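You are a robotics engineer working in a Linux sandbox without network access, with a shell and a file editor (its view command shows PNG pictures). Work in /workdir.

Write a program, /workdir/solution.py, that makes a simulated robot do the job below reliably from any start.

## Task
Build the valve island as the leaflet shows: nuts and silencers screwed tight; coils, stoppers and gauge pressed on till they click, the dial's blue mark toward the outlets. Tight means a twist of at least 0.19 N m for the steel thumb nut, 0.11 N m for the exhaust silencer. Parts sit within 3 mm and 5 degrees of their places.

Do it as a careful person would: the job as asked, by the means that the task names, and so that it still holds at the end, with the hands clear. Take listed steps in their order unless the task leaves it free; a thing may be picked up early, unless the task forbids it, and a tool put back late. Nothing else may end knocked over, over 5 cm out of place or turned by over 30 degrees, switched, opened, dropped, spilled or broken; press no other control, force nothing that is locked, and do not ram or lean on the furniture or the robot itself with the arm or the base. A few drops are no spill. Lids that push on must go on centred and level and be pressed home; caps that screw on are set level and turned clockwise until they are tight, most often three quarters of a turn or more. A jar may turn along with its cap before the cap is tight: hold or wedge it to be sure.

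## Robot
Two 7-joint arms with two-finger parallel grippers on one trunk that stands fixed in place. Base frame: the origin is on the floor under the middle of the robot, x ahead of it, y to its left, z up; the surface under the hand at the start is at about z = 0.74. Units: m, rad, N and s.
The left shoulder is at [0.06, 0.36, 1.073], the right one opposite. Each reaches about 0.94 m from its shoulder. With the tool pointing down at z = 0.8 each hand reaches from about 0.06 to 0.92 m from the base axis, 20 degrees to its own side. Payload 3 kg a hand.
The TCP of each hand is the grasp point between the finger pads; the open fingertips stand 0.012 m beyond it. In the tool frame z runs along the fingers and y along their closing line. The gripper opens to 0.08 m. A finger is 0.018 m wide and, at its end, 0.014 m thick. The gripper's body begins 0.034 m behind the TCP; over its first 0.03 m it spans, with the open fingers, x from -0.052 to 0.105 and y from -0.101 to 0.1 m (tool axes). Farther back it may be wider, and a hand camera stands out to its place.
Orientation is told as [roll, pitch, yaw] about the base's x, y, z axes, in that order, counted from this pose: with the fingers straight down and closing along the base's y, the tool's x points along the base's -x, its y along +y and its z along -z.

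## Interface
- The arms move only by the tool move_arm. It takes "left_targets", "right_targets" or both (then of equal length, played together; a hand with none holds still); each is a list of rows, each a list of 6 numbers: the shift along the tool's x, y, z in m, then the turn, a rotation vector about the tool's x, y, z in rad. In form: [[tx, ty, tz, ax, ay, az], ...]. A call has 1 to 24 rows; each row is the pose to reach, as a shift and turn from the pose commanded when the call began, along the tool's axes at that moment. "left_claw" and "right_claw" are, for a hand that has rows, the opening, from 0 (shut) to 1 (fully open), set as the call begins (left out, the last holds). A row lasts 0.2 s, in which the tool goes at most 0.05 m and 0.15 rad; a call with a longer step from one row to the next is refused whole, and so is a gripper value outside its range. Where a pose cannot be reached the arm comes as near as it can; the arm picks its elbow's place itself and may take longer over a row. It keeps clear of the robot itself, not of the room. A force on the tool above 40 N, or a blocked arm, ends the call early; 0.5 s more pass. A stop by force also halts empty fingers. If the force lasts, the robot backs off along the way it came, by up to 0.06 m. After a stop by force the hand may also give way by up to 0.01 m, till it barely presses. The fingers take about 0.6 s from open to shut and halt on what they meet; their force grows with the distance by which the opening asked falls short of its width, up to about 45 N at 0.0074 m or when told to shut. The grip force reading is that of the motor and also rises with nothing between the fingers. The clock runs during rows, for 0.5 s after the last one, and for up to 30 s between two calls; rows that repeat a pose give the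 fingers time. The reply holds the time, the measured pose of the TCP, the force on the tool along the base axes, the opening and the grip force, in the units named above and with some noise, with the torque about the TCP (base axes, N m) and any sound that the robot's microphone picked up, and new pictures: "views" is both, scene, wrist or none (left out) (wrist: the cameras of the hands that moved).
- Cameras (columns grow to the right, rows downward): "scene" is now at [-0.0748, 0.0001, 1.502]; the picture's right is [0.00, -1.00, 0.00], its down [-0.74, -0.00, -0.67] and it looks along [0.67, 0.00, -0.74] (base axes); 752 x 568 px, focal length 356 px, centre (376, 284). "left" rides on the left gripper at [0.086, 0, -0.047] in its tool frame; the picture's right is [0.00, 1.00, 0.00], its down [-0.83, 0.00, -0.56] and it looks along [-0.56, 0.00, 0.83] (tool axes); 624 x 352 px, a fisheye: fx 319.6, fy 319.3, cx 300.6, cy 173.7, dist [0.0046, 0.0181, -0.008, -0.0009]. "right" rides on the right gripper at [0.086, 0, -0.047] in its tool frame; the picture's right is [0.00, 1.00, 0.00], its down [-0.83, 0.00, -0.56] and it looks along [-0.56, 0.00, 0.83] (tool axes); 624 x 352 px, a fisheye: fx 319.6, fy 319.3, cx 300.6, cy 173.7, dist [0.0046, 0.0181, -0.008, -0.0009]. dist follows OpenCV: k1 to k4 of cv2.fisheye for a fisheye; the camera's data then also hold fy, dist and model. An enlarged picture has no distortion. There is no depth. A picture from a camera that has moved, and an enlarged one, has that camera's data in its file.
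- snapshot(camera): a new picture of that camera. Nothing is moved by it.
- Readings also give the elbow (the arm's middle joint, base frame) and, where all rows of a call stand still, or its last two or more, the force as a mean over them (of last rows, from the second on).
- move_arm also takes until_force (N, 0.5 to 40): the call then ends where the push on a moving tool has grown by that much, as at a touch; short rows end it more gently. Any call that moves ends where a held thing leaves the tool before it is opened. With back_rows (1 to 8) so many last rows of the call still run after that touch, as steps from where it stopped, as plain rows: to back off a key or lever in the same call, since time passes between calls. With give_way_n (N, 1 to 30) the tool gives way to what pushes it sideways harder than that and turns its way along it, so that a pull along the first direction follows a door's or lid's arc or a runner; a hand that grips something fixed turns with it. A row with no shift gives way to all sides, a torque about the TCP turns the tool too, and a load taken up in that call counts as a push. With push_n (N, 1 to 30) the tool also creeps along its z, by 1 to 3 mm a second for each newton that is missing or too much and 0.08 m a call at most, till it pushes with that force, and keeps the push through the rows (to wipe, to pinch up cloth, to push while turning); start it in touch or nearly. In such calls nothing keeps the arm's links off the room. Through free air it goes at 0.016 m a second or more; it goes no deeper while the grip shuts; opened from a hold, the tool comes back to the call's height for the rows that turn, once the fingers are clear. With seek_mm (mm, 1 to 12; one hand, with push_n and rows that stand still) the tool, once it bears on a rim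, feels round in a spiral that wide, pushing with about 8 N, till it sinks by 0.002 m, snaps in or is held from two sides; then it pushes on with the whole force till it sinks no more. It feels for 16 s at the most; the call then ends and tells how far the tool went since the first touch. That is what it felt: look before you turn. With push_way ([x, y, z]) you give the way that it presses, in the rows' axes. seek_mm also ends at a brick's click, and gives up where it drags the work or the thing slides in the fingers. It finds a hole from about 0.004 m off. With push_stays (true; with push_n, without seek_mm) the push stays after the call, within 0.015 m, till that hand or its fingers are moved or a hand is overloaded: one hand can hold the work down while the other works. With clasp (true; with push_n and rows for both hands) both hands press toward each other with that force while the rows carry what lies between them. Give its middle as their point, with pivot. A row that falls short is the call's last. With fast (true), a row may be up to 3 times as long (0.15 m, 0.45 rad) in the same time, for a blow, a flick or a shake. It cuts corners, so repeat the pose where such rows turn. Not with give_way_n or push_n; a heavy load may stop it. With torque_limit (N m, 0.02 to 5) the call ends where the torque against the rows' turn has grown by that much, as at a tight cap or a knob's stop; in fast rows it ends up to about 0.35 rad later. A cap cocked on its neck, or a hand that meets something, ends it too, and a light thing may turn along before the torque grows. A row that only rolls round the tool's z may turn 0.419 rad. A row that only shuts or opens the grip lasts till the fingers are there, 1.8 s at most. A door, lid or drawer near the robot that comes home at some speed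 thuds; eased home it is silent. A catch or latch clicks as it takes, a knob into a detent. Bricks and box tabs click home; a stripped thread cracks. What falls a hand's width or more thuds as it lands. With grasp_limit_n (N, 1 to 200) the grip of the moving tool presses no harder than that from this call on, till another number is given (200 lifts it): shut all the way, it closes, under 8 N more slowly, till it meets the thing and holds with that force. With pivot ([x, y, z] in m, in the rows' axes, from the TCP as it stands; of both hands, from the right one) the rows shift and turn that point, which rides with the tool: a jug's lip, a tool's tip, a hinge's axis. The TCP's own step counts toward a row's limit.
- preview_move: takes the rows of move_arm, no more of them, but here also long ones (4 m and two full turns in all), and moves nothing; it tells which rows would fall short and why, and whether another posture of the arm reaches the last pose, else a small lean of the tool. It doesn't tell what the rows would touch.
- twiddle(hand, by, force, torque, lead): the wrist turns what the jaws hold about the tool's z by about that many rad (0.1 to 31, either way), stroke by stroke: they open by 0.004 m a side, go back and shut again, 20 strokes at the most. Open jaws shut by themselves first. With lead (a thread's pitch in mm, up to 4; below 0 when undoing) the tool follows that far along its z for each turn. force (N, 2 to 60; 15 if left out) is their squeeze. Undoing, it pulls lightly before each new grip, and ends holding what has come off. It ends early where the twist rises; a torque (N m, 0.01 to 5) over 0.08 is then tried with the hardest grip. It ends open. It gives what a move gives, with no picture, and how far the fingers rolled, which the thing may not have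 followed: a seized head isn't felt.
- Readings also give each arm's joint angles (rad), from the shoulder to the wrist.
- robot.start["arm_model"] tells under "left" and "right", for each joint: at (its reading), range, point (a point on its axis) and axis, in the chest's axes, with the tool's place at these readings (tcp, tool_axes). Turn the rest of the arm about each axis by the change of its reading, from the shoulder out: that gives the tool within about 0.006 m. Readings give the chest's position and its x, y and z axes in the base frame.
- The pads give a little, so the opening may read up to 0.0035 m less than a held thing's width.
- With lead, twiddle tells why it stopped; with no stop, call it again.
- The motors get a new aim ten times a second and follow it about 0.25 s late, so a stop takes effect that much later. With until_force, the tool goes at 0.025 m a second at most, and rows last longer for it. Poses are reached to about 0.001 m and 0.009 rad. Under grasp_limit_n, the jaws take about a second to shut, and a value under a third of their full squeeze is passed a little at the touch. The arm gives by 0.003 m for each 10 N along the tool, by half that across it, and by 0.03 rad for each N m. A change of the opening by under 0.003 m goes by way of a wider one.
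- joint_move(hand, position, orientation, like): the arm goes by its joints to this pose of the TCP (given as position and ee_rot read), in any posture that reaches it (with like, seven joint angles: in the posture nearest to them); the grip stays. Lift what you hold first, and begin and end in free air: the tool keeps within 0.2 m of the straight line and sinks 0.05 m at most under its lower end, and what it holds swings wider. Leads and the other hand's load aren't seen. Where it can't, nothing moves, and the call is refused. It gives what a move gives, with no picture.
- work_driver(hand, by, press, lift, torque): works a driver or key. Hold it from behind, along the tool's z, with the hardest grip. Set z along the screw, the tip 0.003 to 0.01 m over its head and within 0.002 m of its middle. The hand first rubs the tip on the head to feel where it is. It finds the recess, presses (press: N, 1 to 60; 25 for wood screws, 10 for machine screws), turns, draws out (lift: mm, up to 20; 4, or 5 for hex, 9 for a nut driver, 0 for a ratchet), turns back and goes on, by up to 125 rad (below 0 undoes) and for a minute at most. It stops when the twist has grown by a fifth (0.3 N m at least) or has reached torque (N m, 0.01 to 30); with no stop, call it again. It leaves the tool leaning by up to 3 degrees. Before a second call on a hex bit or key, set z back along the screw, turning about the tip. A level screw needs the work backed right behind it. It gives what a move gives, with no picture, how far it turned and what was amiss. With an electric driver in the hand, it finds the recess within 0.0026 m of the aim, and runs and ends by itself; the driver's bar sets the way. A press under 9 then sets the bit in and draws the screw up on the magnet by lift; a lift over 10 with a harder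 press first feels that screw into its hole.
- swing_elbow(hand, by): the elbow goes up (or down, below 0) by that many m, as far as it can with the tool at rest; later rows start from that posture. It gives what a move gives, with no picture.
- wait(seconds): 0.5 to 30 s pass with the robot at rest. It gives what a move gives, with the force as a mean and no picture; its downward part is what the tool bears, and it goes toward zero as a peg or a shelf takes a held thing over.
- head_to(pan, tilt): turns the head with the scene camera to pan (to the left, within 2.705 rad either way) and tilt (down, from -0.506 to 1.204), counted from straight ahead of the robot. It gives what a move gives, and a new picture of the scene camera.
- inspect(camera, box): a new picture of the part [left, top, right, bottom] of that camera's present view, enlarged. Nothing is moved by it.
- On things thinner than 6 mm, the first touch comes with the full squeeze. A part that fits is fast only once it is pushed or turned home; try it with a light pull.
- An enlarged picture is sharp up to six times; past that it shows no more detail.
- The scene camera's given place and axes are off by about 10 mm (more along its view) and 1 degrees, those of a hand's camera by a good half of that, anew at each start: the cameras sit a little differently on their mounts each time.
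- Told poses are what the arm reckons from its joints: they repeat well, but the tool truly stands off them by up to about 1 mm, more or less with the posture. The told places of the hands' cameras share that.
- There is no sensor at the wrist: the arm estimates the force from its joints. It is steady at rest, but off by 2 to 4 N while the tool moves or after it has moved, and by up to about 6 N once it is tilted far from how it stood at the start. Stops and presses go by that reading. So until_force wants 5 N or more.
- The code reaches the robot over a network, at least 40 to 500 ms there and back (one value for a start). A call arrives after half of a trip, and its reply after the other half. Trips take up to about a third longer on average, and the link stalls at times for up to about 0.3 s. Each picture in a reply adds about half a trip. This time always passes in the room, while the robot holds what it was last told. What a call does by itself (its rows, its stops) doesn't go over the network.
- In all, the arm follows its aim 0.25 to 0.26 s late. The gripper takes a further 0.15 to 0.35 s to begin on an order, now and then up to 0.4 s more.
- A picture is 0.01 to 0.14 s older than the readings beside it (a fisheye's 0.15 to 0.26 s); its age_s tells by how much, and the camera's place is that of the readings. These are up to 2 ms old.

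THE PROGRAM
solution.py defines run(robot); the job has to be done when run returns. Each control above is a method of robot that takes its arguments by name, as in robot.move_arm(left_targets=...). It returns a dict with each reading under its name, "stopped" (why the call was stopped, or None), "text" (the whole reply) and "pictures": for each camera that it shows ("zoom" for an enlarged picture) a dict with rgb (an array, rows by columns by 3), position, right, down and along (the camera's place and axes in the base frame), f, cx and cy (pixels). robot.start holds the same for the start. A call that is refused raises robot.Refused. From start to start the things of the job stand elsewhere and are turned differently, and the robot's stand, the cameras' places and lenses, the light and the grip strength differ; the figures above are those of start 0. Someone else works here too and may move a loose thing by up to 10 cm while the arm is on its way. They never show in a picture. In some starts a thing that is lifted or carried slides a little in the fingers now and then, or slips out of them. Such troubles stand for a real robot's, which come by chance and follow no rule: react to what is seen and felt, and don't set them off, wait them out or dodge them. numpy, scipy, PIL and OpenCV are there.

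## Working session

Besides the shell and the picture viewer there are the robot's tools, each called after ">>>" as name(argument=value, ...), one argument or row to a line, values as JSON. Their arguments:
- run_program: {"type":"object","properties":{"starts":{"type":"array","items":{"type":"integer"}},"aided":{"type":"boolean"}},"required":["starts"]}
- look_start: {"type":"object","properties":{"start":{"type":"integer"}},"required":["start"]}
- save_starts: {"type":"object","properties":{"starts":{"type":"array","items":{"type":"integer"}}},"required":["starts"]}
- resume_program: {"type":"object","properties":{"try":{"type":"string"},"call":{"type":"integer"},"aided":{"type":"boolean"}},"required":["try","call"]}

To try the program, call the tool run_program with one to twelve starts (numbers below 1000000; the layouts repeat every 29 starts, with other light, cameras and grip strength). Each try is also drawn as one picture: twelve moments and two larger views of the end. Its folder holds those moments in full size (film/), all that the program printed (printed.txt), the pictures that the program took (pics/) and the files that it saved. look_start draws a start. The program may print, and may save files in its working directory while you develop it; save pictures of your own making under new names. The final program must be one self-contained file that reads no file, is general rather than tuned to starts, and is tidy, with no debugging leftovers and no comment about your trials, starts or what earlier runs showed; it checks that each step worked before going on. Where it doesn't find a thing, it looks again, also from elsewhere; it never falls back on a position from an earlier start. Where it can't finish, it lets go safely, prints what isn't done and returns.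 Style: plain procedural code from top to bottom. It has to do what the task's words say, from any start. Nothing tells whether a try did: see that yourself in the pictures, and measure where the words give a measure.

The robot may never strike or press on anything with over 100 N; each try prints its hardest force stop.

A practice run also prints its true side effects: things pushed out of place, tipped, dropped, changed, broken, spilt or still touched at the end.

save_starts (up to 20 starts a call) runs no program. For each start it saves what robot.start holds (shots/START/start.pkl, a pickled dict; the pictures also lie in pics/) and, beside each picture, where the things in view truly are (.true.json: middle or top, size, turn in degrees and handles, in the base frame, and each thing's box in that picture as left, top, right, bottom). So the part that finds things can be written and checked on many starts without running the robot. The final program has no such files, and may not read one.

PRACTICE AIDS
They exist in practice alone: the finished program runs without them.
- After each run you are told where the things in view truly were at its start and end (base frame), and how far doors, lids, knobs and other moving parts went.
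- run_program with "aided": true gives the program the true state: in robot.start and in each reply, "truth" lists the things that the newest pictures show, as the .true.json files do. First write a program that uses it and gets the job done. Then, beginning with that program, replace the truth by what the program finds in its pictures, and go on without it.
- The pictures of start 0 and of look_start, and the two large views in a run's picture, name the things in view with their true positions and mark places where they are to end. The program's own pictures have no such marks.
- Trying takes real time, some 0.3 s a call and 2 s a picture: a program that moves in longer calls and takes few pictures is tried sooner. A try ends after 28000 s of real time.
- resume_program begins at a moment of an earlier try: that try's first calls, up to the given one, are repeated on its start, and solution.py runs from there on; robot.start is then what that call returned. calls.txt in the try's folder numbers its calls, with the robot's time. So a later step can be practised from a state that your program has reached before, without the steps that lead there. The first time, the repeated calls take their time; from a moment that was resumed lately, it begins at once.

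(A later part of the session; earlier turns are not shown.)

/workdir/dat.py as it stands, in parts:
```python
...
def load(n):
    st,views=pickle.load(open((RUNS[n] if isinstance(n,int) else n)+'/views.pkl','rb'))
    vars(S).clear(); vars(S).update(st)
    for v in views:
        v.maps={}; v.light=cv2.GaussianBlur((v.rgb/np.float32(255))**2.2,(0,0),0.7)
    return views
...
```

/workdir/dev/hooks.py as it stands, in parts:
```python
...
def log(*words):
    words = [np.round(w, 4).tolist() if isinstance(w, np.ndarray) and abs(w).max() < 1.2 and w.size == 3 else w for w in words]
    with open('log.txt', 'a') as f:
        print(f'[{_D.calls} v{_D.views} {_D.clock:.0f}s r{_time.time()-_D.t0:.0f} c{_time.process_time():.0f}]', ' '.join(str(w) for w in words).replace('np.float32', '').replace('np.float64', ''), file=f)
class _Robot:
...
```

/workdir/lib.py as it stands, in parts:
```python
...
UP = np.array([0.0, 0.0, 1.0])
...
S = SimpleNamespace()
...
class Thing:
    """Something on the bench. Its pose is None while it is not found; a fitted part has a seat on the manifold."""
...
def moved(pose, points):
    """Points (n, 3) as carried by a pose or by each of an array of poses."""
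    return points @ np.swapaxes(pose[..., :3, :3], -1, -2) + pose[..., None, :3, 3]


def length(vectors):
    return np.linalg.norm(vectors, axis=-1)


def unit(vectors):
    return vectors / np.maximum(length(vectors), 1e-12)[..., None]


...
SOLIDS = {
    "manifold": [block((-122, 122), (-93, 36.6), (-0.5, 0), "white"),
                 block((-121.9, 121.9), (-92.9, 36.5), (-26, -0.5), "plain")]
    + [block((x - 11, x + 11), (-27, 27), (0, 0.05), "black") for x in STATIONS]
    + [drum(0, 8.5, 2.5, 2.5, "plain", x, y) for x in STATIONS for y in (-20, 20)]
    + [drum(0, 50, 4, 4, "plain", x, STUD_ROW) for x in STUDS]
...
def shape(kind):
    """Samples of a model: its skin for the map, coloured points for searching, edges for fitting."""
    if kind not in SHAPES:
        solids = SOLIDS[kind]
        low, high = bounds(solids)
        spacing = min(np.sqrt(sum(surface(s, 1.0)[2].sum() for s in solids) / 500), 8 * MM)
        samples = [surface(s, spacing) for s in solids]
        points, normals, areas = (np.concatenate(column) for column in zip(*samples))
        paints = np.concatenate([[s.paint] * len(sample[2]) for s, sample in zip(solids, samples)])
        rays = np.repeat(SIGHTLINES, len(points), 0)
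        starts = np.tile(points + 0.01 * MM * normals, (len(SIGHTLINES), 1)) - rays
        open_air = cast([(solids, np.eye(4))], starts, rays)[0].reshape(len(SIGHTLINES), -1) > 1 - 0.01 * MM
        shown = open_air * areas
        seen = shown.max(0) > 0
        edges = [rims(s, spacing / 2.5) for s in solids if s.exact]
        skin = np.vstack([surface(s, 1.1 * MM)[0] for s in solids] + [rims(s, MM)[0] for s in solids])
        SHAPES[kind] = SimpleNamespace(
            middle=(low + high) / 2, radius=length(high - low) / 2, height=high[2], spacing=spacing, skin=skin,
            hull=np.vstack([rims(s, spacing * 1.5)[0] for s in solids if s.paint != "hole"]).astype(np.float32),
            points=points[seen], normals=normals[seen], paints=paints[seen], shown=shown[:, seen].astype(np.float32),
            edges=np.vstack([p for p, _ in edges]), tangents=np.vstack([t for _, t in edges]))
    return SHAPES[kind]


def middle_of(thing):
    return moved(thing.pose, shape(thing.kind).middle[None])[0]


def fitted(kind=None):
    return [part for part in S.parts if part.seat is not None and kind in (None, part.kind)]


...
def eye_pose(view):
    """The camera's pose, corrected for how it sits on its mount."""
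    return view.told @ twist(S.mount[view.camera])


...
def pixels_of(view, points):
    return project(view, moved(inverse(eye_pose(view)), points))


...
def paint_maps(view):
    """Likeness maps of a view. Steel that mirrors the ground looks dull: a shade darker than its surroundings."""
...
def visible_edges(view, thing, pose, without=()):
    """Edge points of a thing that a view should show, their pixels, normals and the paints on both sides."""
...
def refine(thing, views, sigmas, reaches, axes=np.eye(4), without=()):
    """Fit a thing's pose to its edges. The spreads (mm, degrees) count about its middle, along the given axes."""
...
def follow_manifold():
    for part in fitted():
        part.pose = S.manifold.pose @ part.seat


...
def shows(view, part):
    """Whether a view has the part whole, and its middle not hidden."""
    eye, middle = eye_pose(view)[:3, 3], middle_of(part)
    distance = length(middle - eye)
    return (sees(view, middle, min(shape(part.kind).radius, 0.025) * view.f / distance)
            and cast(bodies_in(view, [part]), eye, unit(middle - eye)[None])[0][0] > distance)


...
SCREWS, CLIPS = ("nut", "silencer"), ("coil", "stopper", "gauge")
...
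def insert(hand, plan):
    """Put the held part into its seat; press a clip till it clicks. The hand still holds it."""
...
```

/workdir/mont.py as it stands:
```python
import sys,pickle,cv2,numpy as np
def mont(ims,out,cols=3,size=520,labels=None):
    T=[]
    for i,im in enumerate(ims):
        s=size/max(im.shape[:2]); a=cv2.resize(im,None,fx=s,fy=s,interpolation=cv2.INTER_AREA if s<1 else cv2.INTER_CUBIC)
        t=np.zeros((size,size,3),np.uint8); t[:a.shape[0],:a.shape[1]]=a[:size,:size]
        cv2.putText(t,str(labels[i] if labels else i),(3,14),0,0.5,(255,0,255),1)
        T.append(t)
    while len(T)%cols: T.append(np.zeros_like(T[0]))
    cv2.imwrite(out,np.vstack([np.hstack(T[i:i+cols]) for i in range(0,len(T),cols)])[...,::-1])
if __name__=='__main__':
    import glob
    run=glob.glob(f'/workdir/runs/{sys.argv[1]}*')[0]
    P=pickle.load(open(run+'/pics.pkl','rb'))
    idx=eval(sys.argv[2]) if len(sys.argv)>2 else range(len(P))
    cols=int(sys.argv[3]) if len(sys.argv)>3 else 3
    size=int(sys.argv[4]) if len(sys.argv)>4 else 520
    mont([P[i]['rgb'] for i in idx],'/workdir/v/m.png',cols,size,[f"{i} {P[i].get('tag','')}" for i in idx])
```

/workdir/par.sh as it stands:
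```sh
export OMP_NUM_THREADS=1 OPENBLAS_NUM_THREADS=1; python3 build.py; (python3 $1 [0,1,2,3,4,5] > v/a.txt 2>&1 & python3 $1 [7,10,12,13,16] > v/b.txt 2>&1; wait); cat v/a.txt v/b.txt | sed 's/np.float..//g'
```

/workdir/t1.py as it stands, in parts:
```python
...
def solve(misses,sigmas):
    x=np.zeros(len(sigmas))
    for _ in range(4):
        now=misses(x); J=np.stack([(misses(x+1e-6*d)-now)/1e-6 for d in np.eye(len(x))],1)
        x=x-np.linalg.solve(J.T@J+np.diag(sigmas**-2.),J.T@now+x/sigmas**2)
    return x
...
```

```bash
cd /workdir; cat > vw.py <<'E'
import sys,glob,pickle
from lib import *
import lib
from mont import mont
np.set_printoptions(precision=2,suppress=True,linewidth=200)
def rundir(r): return sorted(glob.glob(f'/workdir/runs/{r}*'))[0] if not r.startswith('/') else r
def restore(st):
    new={id(t):Thing(**vars(t)) for t in st['things']}
    vars(S).clear(); vars(S).update(st)
    S.things=[new[id(t)] for t in st['things']]; S.manifold,S.leaflet,*rest=S.things; S.mats,S.parts=rest[:2],rest[2:]
    for h in S.held.values():
        if h: h.part=new[id(h.part)]
    S.random=np.random.default_rng(1)
def getv(r,n,state=True):
    st,d=pickle.load(open(f'{rundir(r)}/vw/{n}.pkl','rb'))
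    if state: restore(st)
    v=SimpleNamespace(**d); v.rgb=cv2.imdecode(v.png,1); v.maps={}; v.light=cv2.GaussianBlur((v.rgb/np.float32(255))**2.2,(0,0),0.7)
    return v
def overlay(view,things=None,col=(255,0,255),img=None):
    im=(view.rgb if img is None else img).copy()
    for t in (things if things is not None else [S.manifold]+S.parts):
        if t.pose is None: continue
        for u,v in visible_edges(view,t,t.pose).pixels.round().astype(int): im[v:v+2,u:u+2]=col
    return im
def verbose(): lib.log=lambda *w: print(' '.join(str(x) for x in w).replace('np.float32','').replace('np.float64',''))
if __name__=='__main__':
    r=sys.argv[1]; idx=eval(sys.argv[2]); cols=int(sys.argv[3]) if len(sys.argv)>3 else 3; size=int(sys.argv[4]) if len(sys.argv)>4 else 480
    ims=[]
    for n in idx:
        v=getv(r,n); ims.append(overlay(v) if len(sys.argv)<6 else v.rgb)
    mont(ims,'/workdir/v/m.png',cols,size,list(idx))
E
grep -n "TROUBLE\|slid" runs/010_start4/log.txt | tail -12 | cut -c1-150; grep -B4 -m3 "TROUBLE" runs/010_start9/log.txt | cut -c1-170
```

```text
251:[384 v99 1172s r1525 c424]   slid? 0.88 0.74 [-0.17 -0.32 -0.11 -0.01  0.86 -0.08]
261:[403 v105 1237s r1620 c456]   slid? 0.81 0.77 [-0.35  0.02  0.02  0.01  0.89 -0.02]
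262:[403 v105 1237s r1620 c456]   slid? 0.81 0.78 [-0.37  0.01  0.03  0.01  0.89 -0.01]
272:[419 v108 1283s r1692 c468]   slid? 0.35 0.56 [ 0.2  -0.26 -0.2  -0.    0.46 -0.04]
273:[419 v108 1283s r1692 c468]   slid? 0.56 0.17 [ -7.63   0.01   8.64   0.   -12.52  -0.01]
282:[433 v111 1320s r1741 c478]   slid? 0.27 0.61 [ 0.76  0.36 -0.74  0.01  0.4   0.09]
283:[433 v111 1320s r1741 c478]   slid? 0.61 0.38 [ 0.72  0.28 -0.71  0.01  0.38  0.07]
292:[447 v114 1353s r1779 c485]   slid? 0.82 0.73 [-0.86  0.05  0.45 -0.03  0.6   0.02]
293:[447 v114 1353s r1779 c485]   slid? 0.82 0.17 [-1.65 -0.01 11.46 -0.   41.2  -0.  ]
302:[461 v117 1388s r1821 c497]   slid? 0.18 0.18 [-1.91  0.03  1.48  0.    0.71  0.01]
303:[461 v117 1388s r1821 c497]   slid? 0.18 0.25 [-9.    0.02  3.76  0.01 -1.13 -0.  ]
304:[461 v117 1388s r1821 c497] TROUBLE the picture does not show the valve in the fingers
[66 v23 188s r303 c68] ===== valve [20.  0.  0.]
[68 v24 194s r310 c70] locate valve [(0, (0.94), (0.71), (1.83)), (1, (0.93), (0.66), (1.66)), (0, (0.83), (0.51), (1.52)), (5, (0.82), (0.58), (1.5)), (106, (0.61), (0.3
[68 v24 194s r310 c70] change [-0.83  1.94  1.96 -0.    0.   -0.55]
[68 v24 194s r311 c71] locate coil [(0, (0.2), (0.78), (1.65)), (20, (0.35), (0.48), (1.48)), (180, (0.09), (0.77), (1.06)), (91, (0.08), (0.13), (0.42)), (89, (-0.03), (
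[68 v24 194s r312 c72] TROUBLE a part near the valve is not where it was seen before
[72 v27 201s r321 c72] manifold scene 0.9 [ 1.25  0.52  0.    0.   -0.   -0.14]
[74 v28 234s r371 c101] locate valve [(0, (0.93), (0.68), (1.78)), (5, (0.89), (0.65), (1.65)), (0, (0.84), (0.5), (1.52)), (7, (0.81), (0.6), (1.51)), (164, (0.66), (0.4
[74 v28 234s r371 c101] change [-0.44  1.83  2.09 -0.   -0.   -0.6 ]
[74 v28 234s r372 c101] locate coil [(15, (0.06), (0.62), (1.62))]
[74 v28 234s r373 c103] TROUBLE a part near the valve is not where it was seen before
--
[95 v35 309s r480 c135] ===== valve [60.  0.  0.]
[97 v36 315s r488 c137] locate valve [(0, (0.94), (0.83), (1.95)), (0, (0.84), (0.7), (1.7)), (1, (0.89), (0.57), (1.54)), (6, (0.83), (0.65), (1.52)), (168, (0.61), (0.3
[97 v36 315s r488 c137] change [-0.33  1.38  2.33 -0.    0.   -0.5 ]
[97 v36 315s r489 c138] locate coil []
[97 v36 315s r490 c139] TROUBLE a part near the valve is not where it was seen before
```

```bash
cd /workdir; cat > t19.py <<'E'
from vw import *
ims=[]
for r,n in (('010_start9',23),('010_start9',35),('010_start4',116)):
    v=getv(r,n); ims.append(overlay(v))
    m=paint_maps(v); ims.append(cv2.resize((np.dstack([m['black'],m['white'],m['blue']])*255).astype(np.uint8),v.rgb.shape[1::-1]))
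    print(v.rgb.shape,v.f,S.white[v.camera])
mont(ims[::2]+ims[1::2],'v/m.png',3,460)
E
python3 t19.py
```

```text
(624, 624, 3) 418.4 [-0.51 -0.43 -0.53]
(624, 624, 3) 421.5 [-0.51 -0.43 -0.53]
(624, 624, 3) 373.8 [-0.8  -0.79 -0.97]
```

View /workdir/v/m.png

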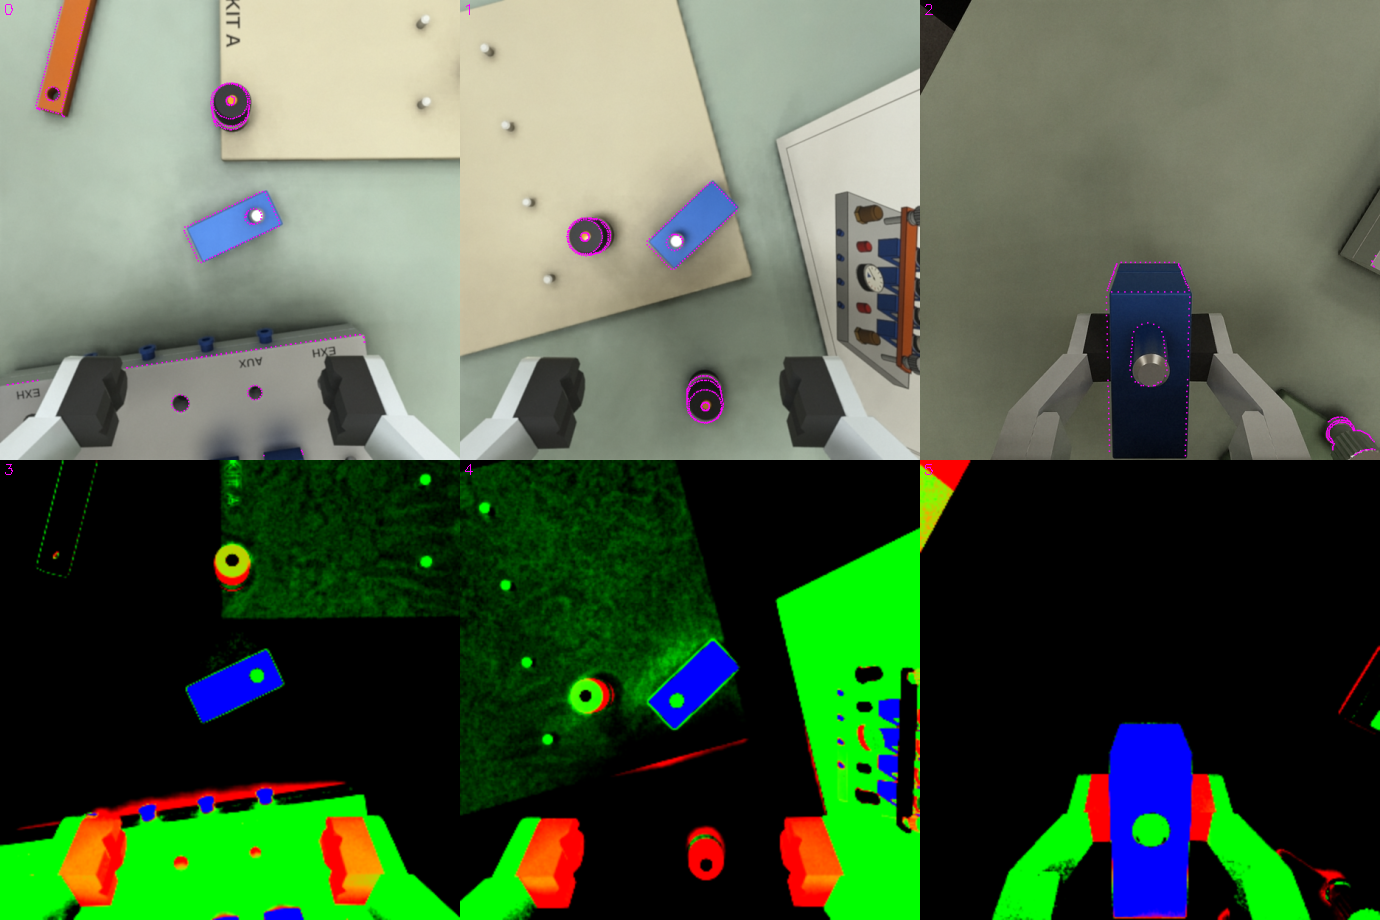

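```bash
cd /workdir; cat > t20.py <<'E'
# residuals of model edges for fitted parts in close wrist views (pose fixed in z and tilt by the manifold)
from vw import *
import collections,os
kinds=sys.argv[1].split(','); ROWS=collections.defaultdict(list); nv=0
for r in glob.glob('/workdir/runs/'+sys.argv[2]):
  N=len(glob.glob(r+'/vw/*.pkl')); used=0
  for n in range(15,N):
    v=getv(r,n)
    if v.camera=='scene' or used>=int(sys.argv[3]): continue
    T=[t for t in fitted() if t.kind in kinds and shows(v,t) and length(middle_of(t)-eye_pose(v)[:3,3])<.2]
    if not T: continue
    keep=[(t,t.seat) for t in fitted('valve')]
    if 'valve' in kinds:
        for t,_ in keep: t.seat=None
    q=refine(S.manifold,[v],(3,3,1,.05,.05,1),(3,2,1,1))
    for t,s in keep: t.seat=s
    if q<.8: continue
    follow_manifold(); used+=1
    for t in T:
        refine(t,[v],(.15,.15,.4*(t.kind in SCREWS),0,0,.2),(1.5,1.5)); nv+=1
        (e,),rr=S.last; rr=rr*e.sigma; p=e.points; m=len(p)
        if not m: continue
        cen=np.array([0,.014,0]) if t.kind=='valve' else np.zeros(3)
        rad=length((p-cen)[:,:2]); dirs=[unit((p-cen)*[1,1,0]),np.tile(UP,(m,1))]
        nodes={(round(r_*1e3,1),round(z*1e3,1)) for s in SOLIDS[t.kind] if s.radii for r_,z in zip(s.radii,(s.low[2],s.high[2]))}
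        keys=[(round(a*1e3,1),round(b*1e3,1)) for a,b in zip(rad,p[:,2])]; keys=[k if k in nodes else ('side',k[0]) for k in keys]
        if t.kind in('valve','bar'):
            B=SOLIDS[t.kind][0].high*1e3
            for i in range(m):
                a=abs(p[i])*1e3
                if t.kind=='valve' and rad[i]<.005 and a[2]>B[2]-.5: continue
                ex=np.isclose(a[:2],B[:2]); zz=round(a[2],1) if np.isclose(a[2],B[2]) or a[2]<.01 else 'v'
                keys[i]=('box',bool(ex[0]),bool(ex[1]),zz) if ex.any() else ('other',)
                dirs[0][i]=np.sign(p[i])*np.r_[ex,0]
        G=np.stack([((pixels_of(v,moved(t.pose,p+1e-3*d))-pixels_of(v,moved(t.pose,p)))*e.normals).sum(1) for d in dirs],1)
        for i in range(m): ROWS[t.kind,keys[i]].append((*G[i],-rr[i],e.clear[i]))
print(nv,'fits')
for k in sorted(ROWS,key=str):
    a=np.array(ROWS[k])
    if len(a)<25: continue
    x=np.zeros(2)
    for _ in range(10):
        w=a[:,3]/(1+((a[:,:2]@x-a[:,2])/1.)**2)
        x=np.linalg.solve(a[:,:2].T@(a[:,:2]*w[:,None])+np.eye(2)*3,a[:,:2].T@(w*a[:,2]))
    print(k[0],*k[1],'| n',len(a),'d',x.round(2),'ok',round(np.mean(a[:,3]*(abs(a[:,:2]@x-a[:,2])<1)),2))
E
python3 t20.py valve '010*' 12 | sed 's/np.float..//g'; python3 - <<'E'
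import sys; sys.path.insert(0,'/workdir')
from vw import *
v=getv('010_start4',18,False); w=getv('010_start9',17,False)
mont([v.rgb[150:550,110:510],w.rgb[100:500,110:510]],'/workdir/v/m.png',2,640)
E
```

```text
5 fits
valve box False True 30.0 | n 120 d [-0.24  0.16] ok 0.88
valve box True False 30.0 | n 269 d [-0.08 -0.42] ok 0.83
valve box True True v | n 102 d [-0.2 -0. ] ok 0.99
valve other | n 184 d [ 0.   -0.33] ok 0.96
valve side 4.5 | n 64 d [-0.08 -0.  ] ok 0.41
valve 4.5 30.0 | n 38 d [ 0.09 -0.15] ok 0.17
valve 4.5 44.5 | n 92 d [-0.   -0.17] ok 0.93
```

View /workdir/v/m.png

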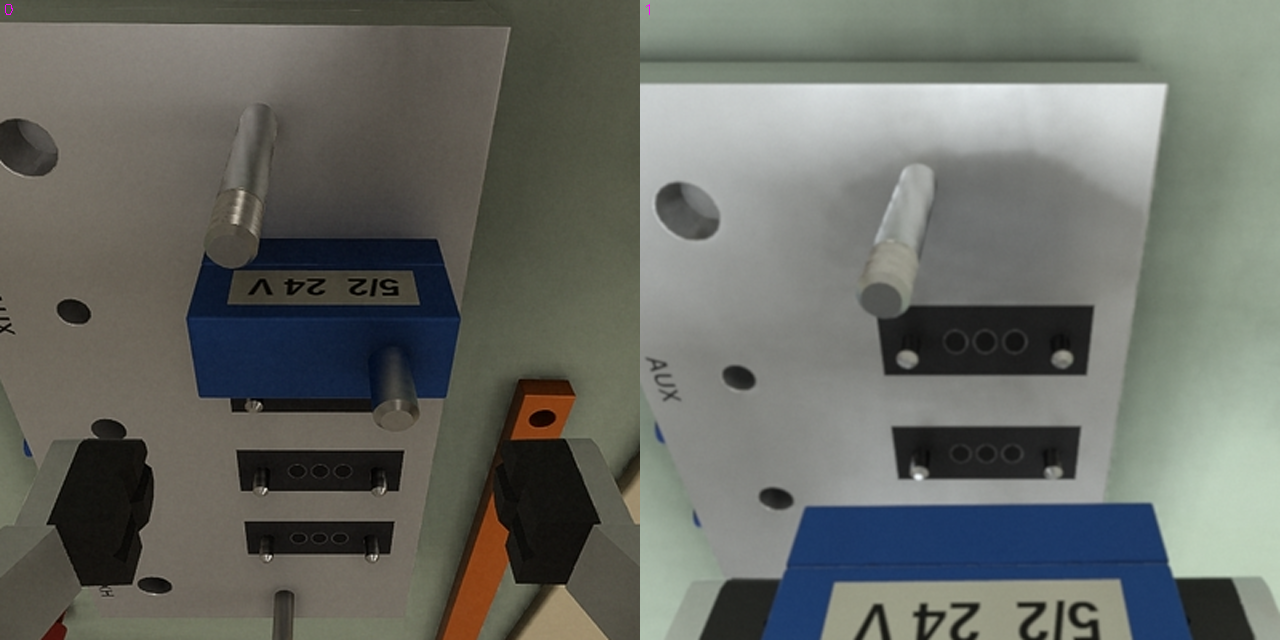

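```bash
cd /workdir; ls; wc -l src/*.py
```

```text
base0.py
build.py
cal004.npy
cal1.pkl
col.pkl
dat.py
dev
fake.py
lib.py
meas1.py
meas2.py
meas3.py
mont.py
par.sh
pics
runs
shots
solution.py
src
start0
t1.py
t10.py
t11.py
t12.py
t13.py
t14.py
t15.py
t16.py
t17.py
t18.py
t19.py
t2.py
t20.py
t3.py
t4.py
t5.py
t6.py
t7.py
t8.py
t9.py
v
vw.py
  125 src/a_base.py
  207 src/b_models.py
  498 src/c_vision.py
  300 src/d_arm.py
  176 src/e_look.py
  187 src/f_plan.py
  217 src/g_act.py
  153 src/h_job.py
 1863 total
```

```bash
cd /workdir; cat src/a_base.py src/b_models.py
```

```text
"""Build the valve island: valves, clamp bar, nuts, silencers, coils, stoppers, gauge.

Every thing on the bench has a small solid model, which is matched to the
pictures first by its colours and then by its edges. The same models give a
height map that keeps the hands clear. A part that cannot be taken from above
by a hand that also reaches its seat is first stood up on a free spot.

Poses are 4 x 4 matrices in the base frame; lengths are in metres, except in
the model tables, which are in millimetres.
"""
from dataclasses import dataclass
from types import SimpleNamespace

import cv2
import numpy as np
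from scipy.optimize import least_squares
from scipy.spatial.transform import Rotation

MM = 0.001
DEG = np.pi / 180
MM_DEG = np.repeat([MM, DEG], 3)
TABLE = 0.74
HANDS = ("left", "right")
UP = np.array([0.0, 0.0, 1.0])

# What is known during a run: the robot, its readings, the cameras and the things.
S = SimpleNamespace()


class Trouble(Exception):
    """A step did not work; the text tells what was seen or felt."""


@dataclass(eq=False)
class Thing:
    """Something on the bench. Its pose is None while it is not found; a fitted part has a seat on the manifold."""
    kind: str
    pose: np.ndarray = None
    seat: np.ndarray = None


def log(*words): pass  # DEV
# ---------------------------------------------------------------- geometry

def frame(position=(0, 0, 0), rotation=np.eye(3)):
    """Pose, or array of poses, from positions and rotation matrices."""
    position, rotation = np.asarray(position, float), np.asarray(rotation, float)
    pose = np.zeros(np.broadcast_shapes(position.shape[:-1], rotation.shape[:-2]) + (4, 4))
    pose[..., :3, :3], pose[..., :3, 3], pose[..., 3, 3] = rotation, position, 1
    return pose


def shift(x=0.0, y=0.0, z=0.0):
    return frame(np.stack(np.broadcast_arrays(x, y, z), -1))


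def turn(x=0.0, y=0.0, z=0.0):
    """Pure rotation by the rotation vector (x, y, z)."""
    vector = np.stack(np.broadcast_arrays(x, y, z), -1).astype(float)
    matrices = Rotation.from_rotvec(vector.reshape(-1, 3)).as_matrix()
    return frame(rotation=matrices.reshape(vector.shape + (3,)))


def twist(six):
    """Pose from a shift and a rotation vector."""
    six = np.moveaxis(np.asarray(six, float), -1, 0)
    return shift(*six[:3]) @ turn(*six[3:])


def untwist(pose):
    turns = Rotation.from_matrix(pose[..., :3, :3].reshape(-1, 3, 3)).as_rotvec()
    return np.concatenate([pose[..., :3, 3], turns.reshape(pose.shape[:-2] + (3,))], -1)


def inverse(pose):
    back = np.swapaxes(pose[..., :3, :3], -1, -2)
    return frame(-(back @ pose[..., :3, 3:])[..., 0], back)


def moved(pose, points):
    """Points (n, 3) as carried by a pose or by each of an array of poses."""
    return points @ np.swapaxes(pose[..., :3, :3], -1, -2) + pose[..., None, :3, 3]


def length(vectors):
    return np.linalg.norm(vectors, axis=-1)


def unit(vectors):
    return vectors / np.maximum(length(vectors), 1e-12)[..., None]


def tilt(pose):
    """Angle between a pose's z axis and the vertical."""
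    return np.arccos(np.clip(pose[..., 2, 2], -1, 1))


def heading(pose):
    return np.arctan2(pose[..., 1, 0], pose[..., 0, 0])


def wrapped(angle):
    return (angle + np.pi) % (2 * np.pi) - np.pi


def blend(start, end, share):
    """Poses on the straight way from start to end."""
    return start @ twist(np.multiply.outer(share, untwist(inverse(start) @ end)))


def grid(*axes):
    return [a.ravel() for a in np.meshgrid(*axes, indexing="ij")]


def circle(count):
    return np.arange(count) * 2 * np.pi / count


def cells(low, high, spacing):
    """Middles of equal cells, no wider than spacing, that fill low..high."""
    count = max(1, int(np.ceil((high - low) / spacing)))
    return low + (np.arange(count) + 0.5) * (high - low) / count


DOWN = turn(y=np.pi)
# ---------------------------------------------------------------- models (millimetres)

def drum(z0, z1, r0, r1, paint, x=0, y=0, exact=True):
    """Cylinder or cone frustum along z. Only exact solids lend their edges to a fit."""
    r = max(r0, r1)
    return SimpleNamespace(low=np.array([x - r, y - r, z0]) * MM, high=np.array([x + r, y + r, z1]) * MM,
                           radii=(r0 * MM, r1 * MM), paint=paint, exact=exact and paint != "plain")


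def block(x, y, z, paint):
    low, high = np.array([x, y, z], float).T * MM
    return SimpleNamespace(low=low, high=high, radii=None, paint=paint, exact=paint != "plain")


# The manifold's origin lies on its top face, amid the gaskets; +y points away from the outlets.
PLATE = 26 * MM
STATIONS = (-60, -20, 20, 60)
STUDS = (-102, 102)
EXHAUSTS = (-95, 95)
AUXILIARIES = (-48, 48)
STUD_ROW, PORT_ROW, STEM, MARK = -14, -66, 14, 10.5
LEAFLET_LEAN = 30 * DEG
WALLS = np.array([0.375, -0.68])  # back and right wall, from midway between the mats

# A part's origin is the middle of its foot; +z is up when it is fitted.
SOLIDS = {
    "manifold": [block((-122, 122), (-93, 36.6), (-0.5, 0), "white"),
                 block((-121.9, 121.9), (-92.9, 36.5), (-26, -0.5), "plain")]
    + [block((x - 11, x + 11), (-27, 27), (0, 0.05), "black") for x in STATIONS]
    + [drum(0, 8.5, 2.5, 2.5, "plain", x, y) for x in STATIONS for y in (-20, 20)]
    + [drum(0, 50, 4, 4, "plain", x, STUD_ROW) for x in STUDS]
    + [drum(0, 0.05, r, r, "hole", x, PORT_ROW) for x, r in ((-95, 7), (-48, 4.5), (0, 5.5), (48, 4.5), (95, 7))]
    + [block((x - 4, x + 4), (-100, -93), (-17, -9), "plain") for x in STATIONS],
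    "valve": [block((-12, 12), (-28, 28), (0, 30), "blue"),
              block((-12.05, 12.05), (-20, 20), (14, 25.6), "white"),
              drum(30, 44.5, 4.5, 4.5, "steel", 0, STEM), drum(44.5, 46, 4.5, 3.3, "steel", 0, STEM)],
    "bar": [block((-114, 114), (-9, 9), (0, 8), "orange")]
    + [drum(-0.05, 8.05, 4.75, 4.75, "hole", x) for x in STUDS],
    "nut": [drum(0, 2.2, 9, 9, "steel"), drum(2.2, 13, 7.5, 7.5, "steel"), drum(13, 25, 12.4, 12.4, "steel"),
            drum(-0.05, 0, 4.6, 4.6, "hole")],
    "silencer": [drum(0, 2.2, 5, 6.4, "brass"), drum(2.2, 9, 6.4, 6.4, "brass"),
                 drum(9, 15, 12, 12, "brass", exact=False), drum(15, 37, 10.3, 10.3, "brown"),
                 drum(37, 39.7, 10.3, 8.7, "brown")],
    "coil": [drum(0, 7.5, 12, 12, "black"), drum(7.5, 14, 12, 12, "white"), drum(14, 23, 12, 12, "black"),
             drum(23, 24.6, 12, 10.8, "black"), drum(24.6, 25.3, 2.7, 2.7, "brass")],
    "stopper": [drum(0, 1.3, 2.8, 4, "red"), drum(1.3, 9.7, 4, 4, "red"), drum(9.7, 24.5, 7.4, 7.4, "red"),
                drum(24.5, 25.5, 7.4, 6.8, "red")],
    "gauge": [drum(0, 1.3, 3.8, 5, "brass"), drum(1.3, 10, 5, 5, "brass"), drum(10, 18, 7.5, 7.5, "brass"),
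              drum(18, 19.5, 18.5, 20, "black"), drum(19.5, 34.5, 20, 20, "black"), drum(34.5, 36, 20, 18.3, "black"),
              drum(36, 36.05, 18, 18, "white"), drum(36.05, 36.1, 3.5, 3.5, "blue", 0, -MARK, exact=False)],
    "left mat": [block((-140, 140), (-120, 120), (0, 8), "beige")]
    + [drum(8, 14, 3, 3, "plain", 0, y) for y in (-84, -28, 28, 84)],
    "right mat": [block((-140, 140), (-120, 120), (0, 8), "green")]
    + [drum(8, 14, 11, 11, "white", 90, y) for y in (-70, 0, 70)]
    + [drum(8, 14, 9, 9, "white", 16, y) for y in (0, 70)]
    + [drum(8, 18, 4, 4, "plain", -61, y) for y in (0, 70)],
    "leaflet": [block((0, 2), (-210, 210), (0, 297), "print")],
    "leaflet foot": [block((0, 0.1), (-210, 210), (0, 70), "white"), block((0, 0.1), (-235, 235), (-25, 0), "tinted")]
    + [block((0, 0.1), y, (0, 70), "tinted") for y in ((-235, -210), (210, 235))],
}

# Boxes (x, y, z, spacing of check points) round the hand's body, its camera and its flange, in the tool frame.
HAND_BODY = [((-17, 17), (-101, 101), (-52, -34), 8), ((-32, 32), (-104, 104), (-110, -62), 16),
             ((-53, -30), (-30, 30), (-95, -42), 10), ((72, 100), (-22, 22), (-60, -44), 9),
             ((30, 114), (-22, 22), (-95, -66), 14), ((-50, 50), (-50, 50), (-170, -105), 25)]


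def scatter(area, spacing):
    """Two columns of numbers in 0..1 that spread points evenly over an area."""
    k = np.arange(max(3, int(area / spacing ** 2))) + 0.5
    return k / len(k), k * 0.618034 % 1


def surface(solid, spacing):
    """Points on a solid, their normals and the area that each stands for."""
    low, high = solid.low, solid.high
    patches = []
    if solid.radii is None:
        for axis, side in zip(*grid([0, 1, 2], [0, 1])):
            area = np.delete(high - low, axis).prod()
            shares = np.insert(np.stack(scatter(area, spacing), 1), axis, side, 1)
            patches.append((low + shares * (high - low), (2 * side - 1) * np.eye(3)[axis], area))
    else:
        (r0, r1), rise, middle = solid.radii, high[2] - low[2], (low + high) * [0.5, 0.5, 0]
        for radii, heights, outward, upward, area in (
                ((r0, r1), (low[2], high[2]), rise, r0 - r1, np.pi * (r0 + r1) * np.hypot(rise, r0 - r1)),
                ((0, r0), (low[2], low[2]), 0, -1, np.pi * r0 ** 2),
                ((0, r1), (high[2], high[2]), 0, 1, np.pi * r1 ** 2)):
            share, around = scatter(area, spacing)
            out = np.stack([np.cos(2 * np.pi * around), np.sin(2 * np.pi * around), 0 * around], 1)
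            radius = np.sqrt(np.interp(share, [0, 1], np.square(radii)))
            points = middle + out * radius[:, None] + np.outer(np.interp(share, [0, 1], heights), UP)
            patches.append((points, unit(outward * out + upward * UP), area))
    return (np.vstack([p for p, _, _ in patches]), np.vstack([np.broadcast_to(n, p.shape) for p, n, _ in patches]),
            np.concatenate([np.full(len(p), area / len(p)) for p, _, area in patches]))


def rims(solid, spacing):
    """Points on a solid's sharp edges, and the edges' directions there."""
    low, high = solid.low, solid.high
    lines = []
    if solid.radii is None:
        for axis in np.flatnonzero(high - low > MM):
            spans = [[low[k], high[k]] for k in range(3)]
            spans[axis] = cells(low[axis] + 0.5 * MM, high[axis] - 0.5 * MM, spacing)
            lines.append((np.stack(grid(*spans), 1), np.eye(3)[axis]))
    else:
        for z, r in zip((low[2], high[2]), solid.radii):
            angle = circle(max(16, int(2 * np.pi * r / spacing)))
            out = np.stack([np.cos(angle), np.sin(angle), 0 * angle], 1)
            lines.append(((low + high) * [0.5, 0.5, 0] + r * out + z * UP, np.cross(UP, out)))
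    return np.vstack([p for p, _ in lines]), np.vstack([np.broadcast_to(t, p.shape) for p, t in lines])


def pierce(solid, eye, rays):
    """Distance along each ray to a solid (infinite for a miss) and the normal there."""
    rays = np.where(abs(rays) < 1e-9, 1e-9, rays)
    bounds = (solid.low - eye) / rays, (solid.high - eye) / rays
    enter, leave = np.minimum(*bounds), np.maximum(*bounds)
    if solid.radii is None:
        depth = enter.max(1)
        normals = -np.sign(rays) * (enter == depth[:, None])
        return np.where((depth < leave.min(1)) & (depth > 0), depth, np.inf), normals
    slope = (solid.radii[1] - solid.radii[0]) / (solid.high[2] - solid.low[2])
    off = (eye - (solid.low + solid.high) / 2)[..., :2]
    radius = solid.radii[0] + slope * (eye[..., 2] - solid.low[2])
    a = (rays[:, :2] ** 2).sum(1) - (slope * rays[:, 2]) ** 2
    b = (rays[:, :2] * off).sum(1) - slope * radius * rays[:, 2]
    c = (off ** 2).sum(-1) - radius ** 2
    root = b * b - a * c
    side = (-b - np.sqrt(np.maximum(root, 0))) / np.where(abs(a) < 1e-15, 1e-15, a)
    cap = enter[:, 2]
    on_cap = (a * cap + 2 * b) * cap + c <= 0
    on_side = (root > 0) & (side > cap) & (side < leave[:, 2])
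    depth = np.where(on_cap, cap, np.where(on_side, side, np.inf))
    normals = unit(np.c_[unit(off + side[:, None] * rays[:, :2]), np.full(len(rays), -slope)])
    normals[on_cap] = -np.sign(rays[on_cap, 2:]) * UP
    return np.where(depth > 0, depth, np.inf), normals


def passing(low, high, eye, rays):
    """Numbers of the rays that pass through the ball round a box."""
    to_middle = (low + high) / 2 - eye
    miss = (to_middle ** 2).sum(-1) - np.einsum("...k,...k", to_middle, rays) ** 2
    return np.flatnonzero(miss < ((high - low) ** 2).sum() / 4)


def bounds(solids):
    return np.min([solid.low for solid in solids], 0), np.max([solid.high for solid in solids], 0)


def cast(bodies, eye, rays):
    """What rays meet first among (solids, pose) pairs: distance, body number, paint and normal."""
    depth, body = np.full(len(rays), np.inf), np.full(len(rays), -1)
    paint, normal = np.full(len(rays), "", "U6"), np.zeros((len(rays), 3))
    for number, (solids, pose) in enumerate(bodies):
        local_eye, local_rays = (eye - pose[:3, 3]) @ pose[:3, :3], rays @ pose[:3, :3]
        close = passing(*bounds(solids), local_eye, local_rays)
        local_eye, local_rays = np.broadcast_to(local_eye, rays.shape)[close], local_rays[close]
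        for solid in solids if len(close) else ():
            near = passing(solid.low, solid.high, local_eye, local_rays)
            new, normals = pierce(solid, local_eye[near], local_rays[near])
            first = new < depth[close[near]]
            hit = close[near[first]]
            depth[hit], body[hit], paint[hit] = new[first], number, solid.paint
            normal[hit] = normals[first] @ pose[:3, :3].T
    return depth, body, paint, normal


SHAPES = {}
SIGHTLINES = unit(surface(block((-9, 9), (-9, 9), (-9, 9), ""), 4 * MM)[0])


def shape(kind):
    """Samples of a model: its skin for the map, coloured points for searching, edges for fitting."""
    if kind not in SHAPES:
        solids = SOLIDS[kind]
        low, high = bounds(solids)
        spacing = min(np.sqrt(sum(surface(s, 1.0)[2].sum() for s in solids) / 500), 8 * MM)
        samples = [surface(s, spacing) for s in solids]
        points, normals, areas = (np.concatenate(column) for column in zip(*samples))
        paints = np.concatenate([[s.paint] * len(sample[2]) for s, sample in zip(solids, samples)])
        rays = np.repeat(SIGHTLINES, len(points), 0)
        starts = np.tile(points + 0.01 * MM * normals, (len(SIGHTLINES), 1)) - rays
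        open_air = cast([(solids, np.eye(4))], starts, rays)[0].reshape(len(SIGHTLINES), -1) > 1 - 0.01 * MM
        shown = open_air * areas
        seen = shown.max(0) > 0
        edges = [rims(s, spacing / 2.5) for s in solids if s.exact]
        skin = np.vstack([surface(s, 1.1 * MM)[0] for s in solids] + [rims(s, MM)[0] for s in solids])
        SHAPES[kind] = SimpleNamespace(
            middle=(low + high) / 2, radius=length(high - low) / 2, height=high[2], spacing=spacing, skin=skin,
            hull=np.vstack([rims(s, spacing * 1.5)[0] for s in solids if s.paint != "hole"]).astype(np.float32),
            points=points[seen], normals=normals[seen], paints=paints[seen], shown=shown[:, seen].astype(np.float32),
            edges=np.vstack([p for p, _ in edges]), tangents=np.vstack([t for _, t in edges]))
    return SHAPES[kind]


def middle_of(thing):
    return moved(thing.pose, shape(thing.kind).middle[None])[0]


def fitted(kind=None):
    return [part for part in S.parts if part.seat is not None and kind in (None, part.kind)]


def loose(kind=None):
    return [part for part in S.parts if part.seat is None and kind in (None, part.kind)]
```

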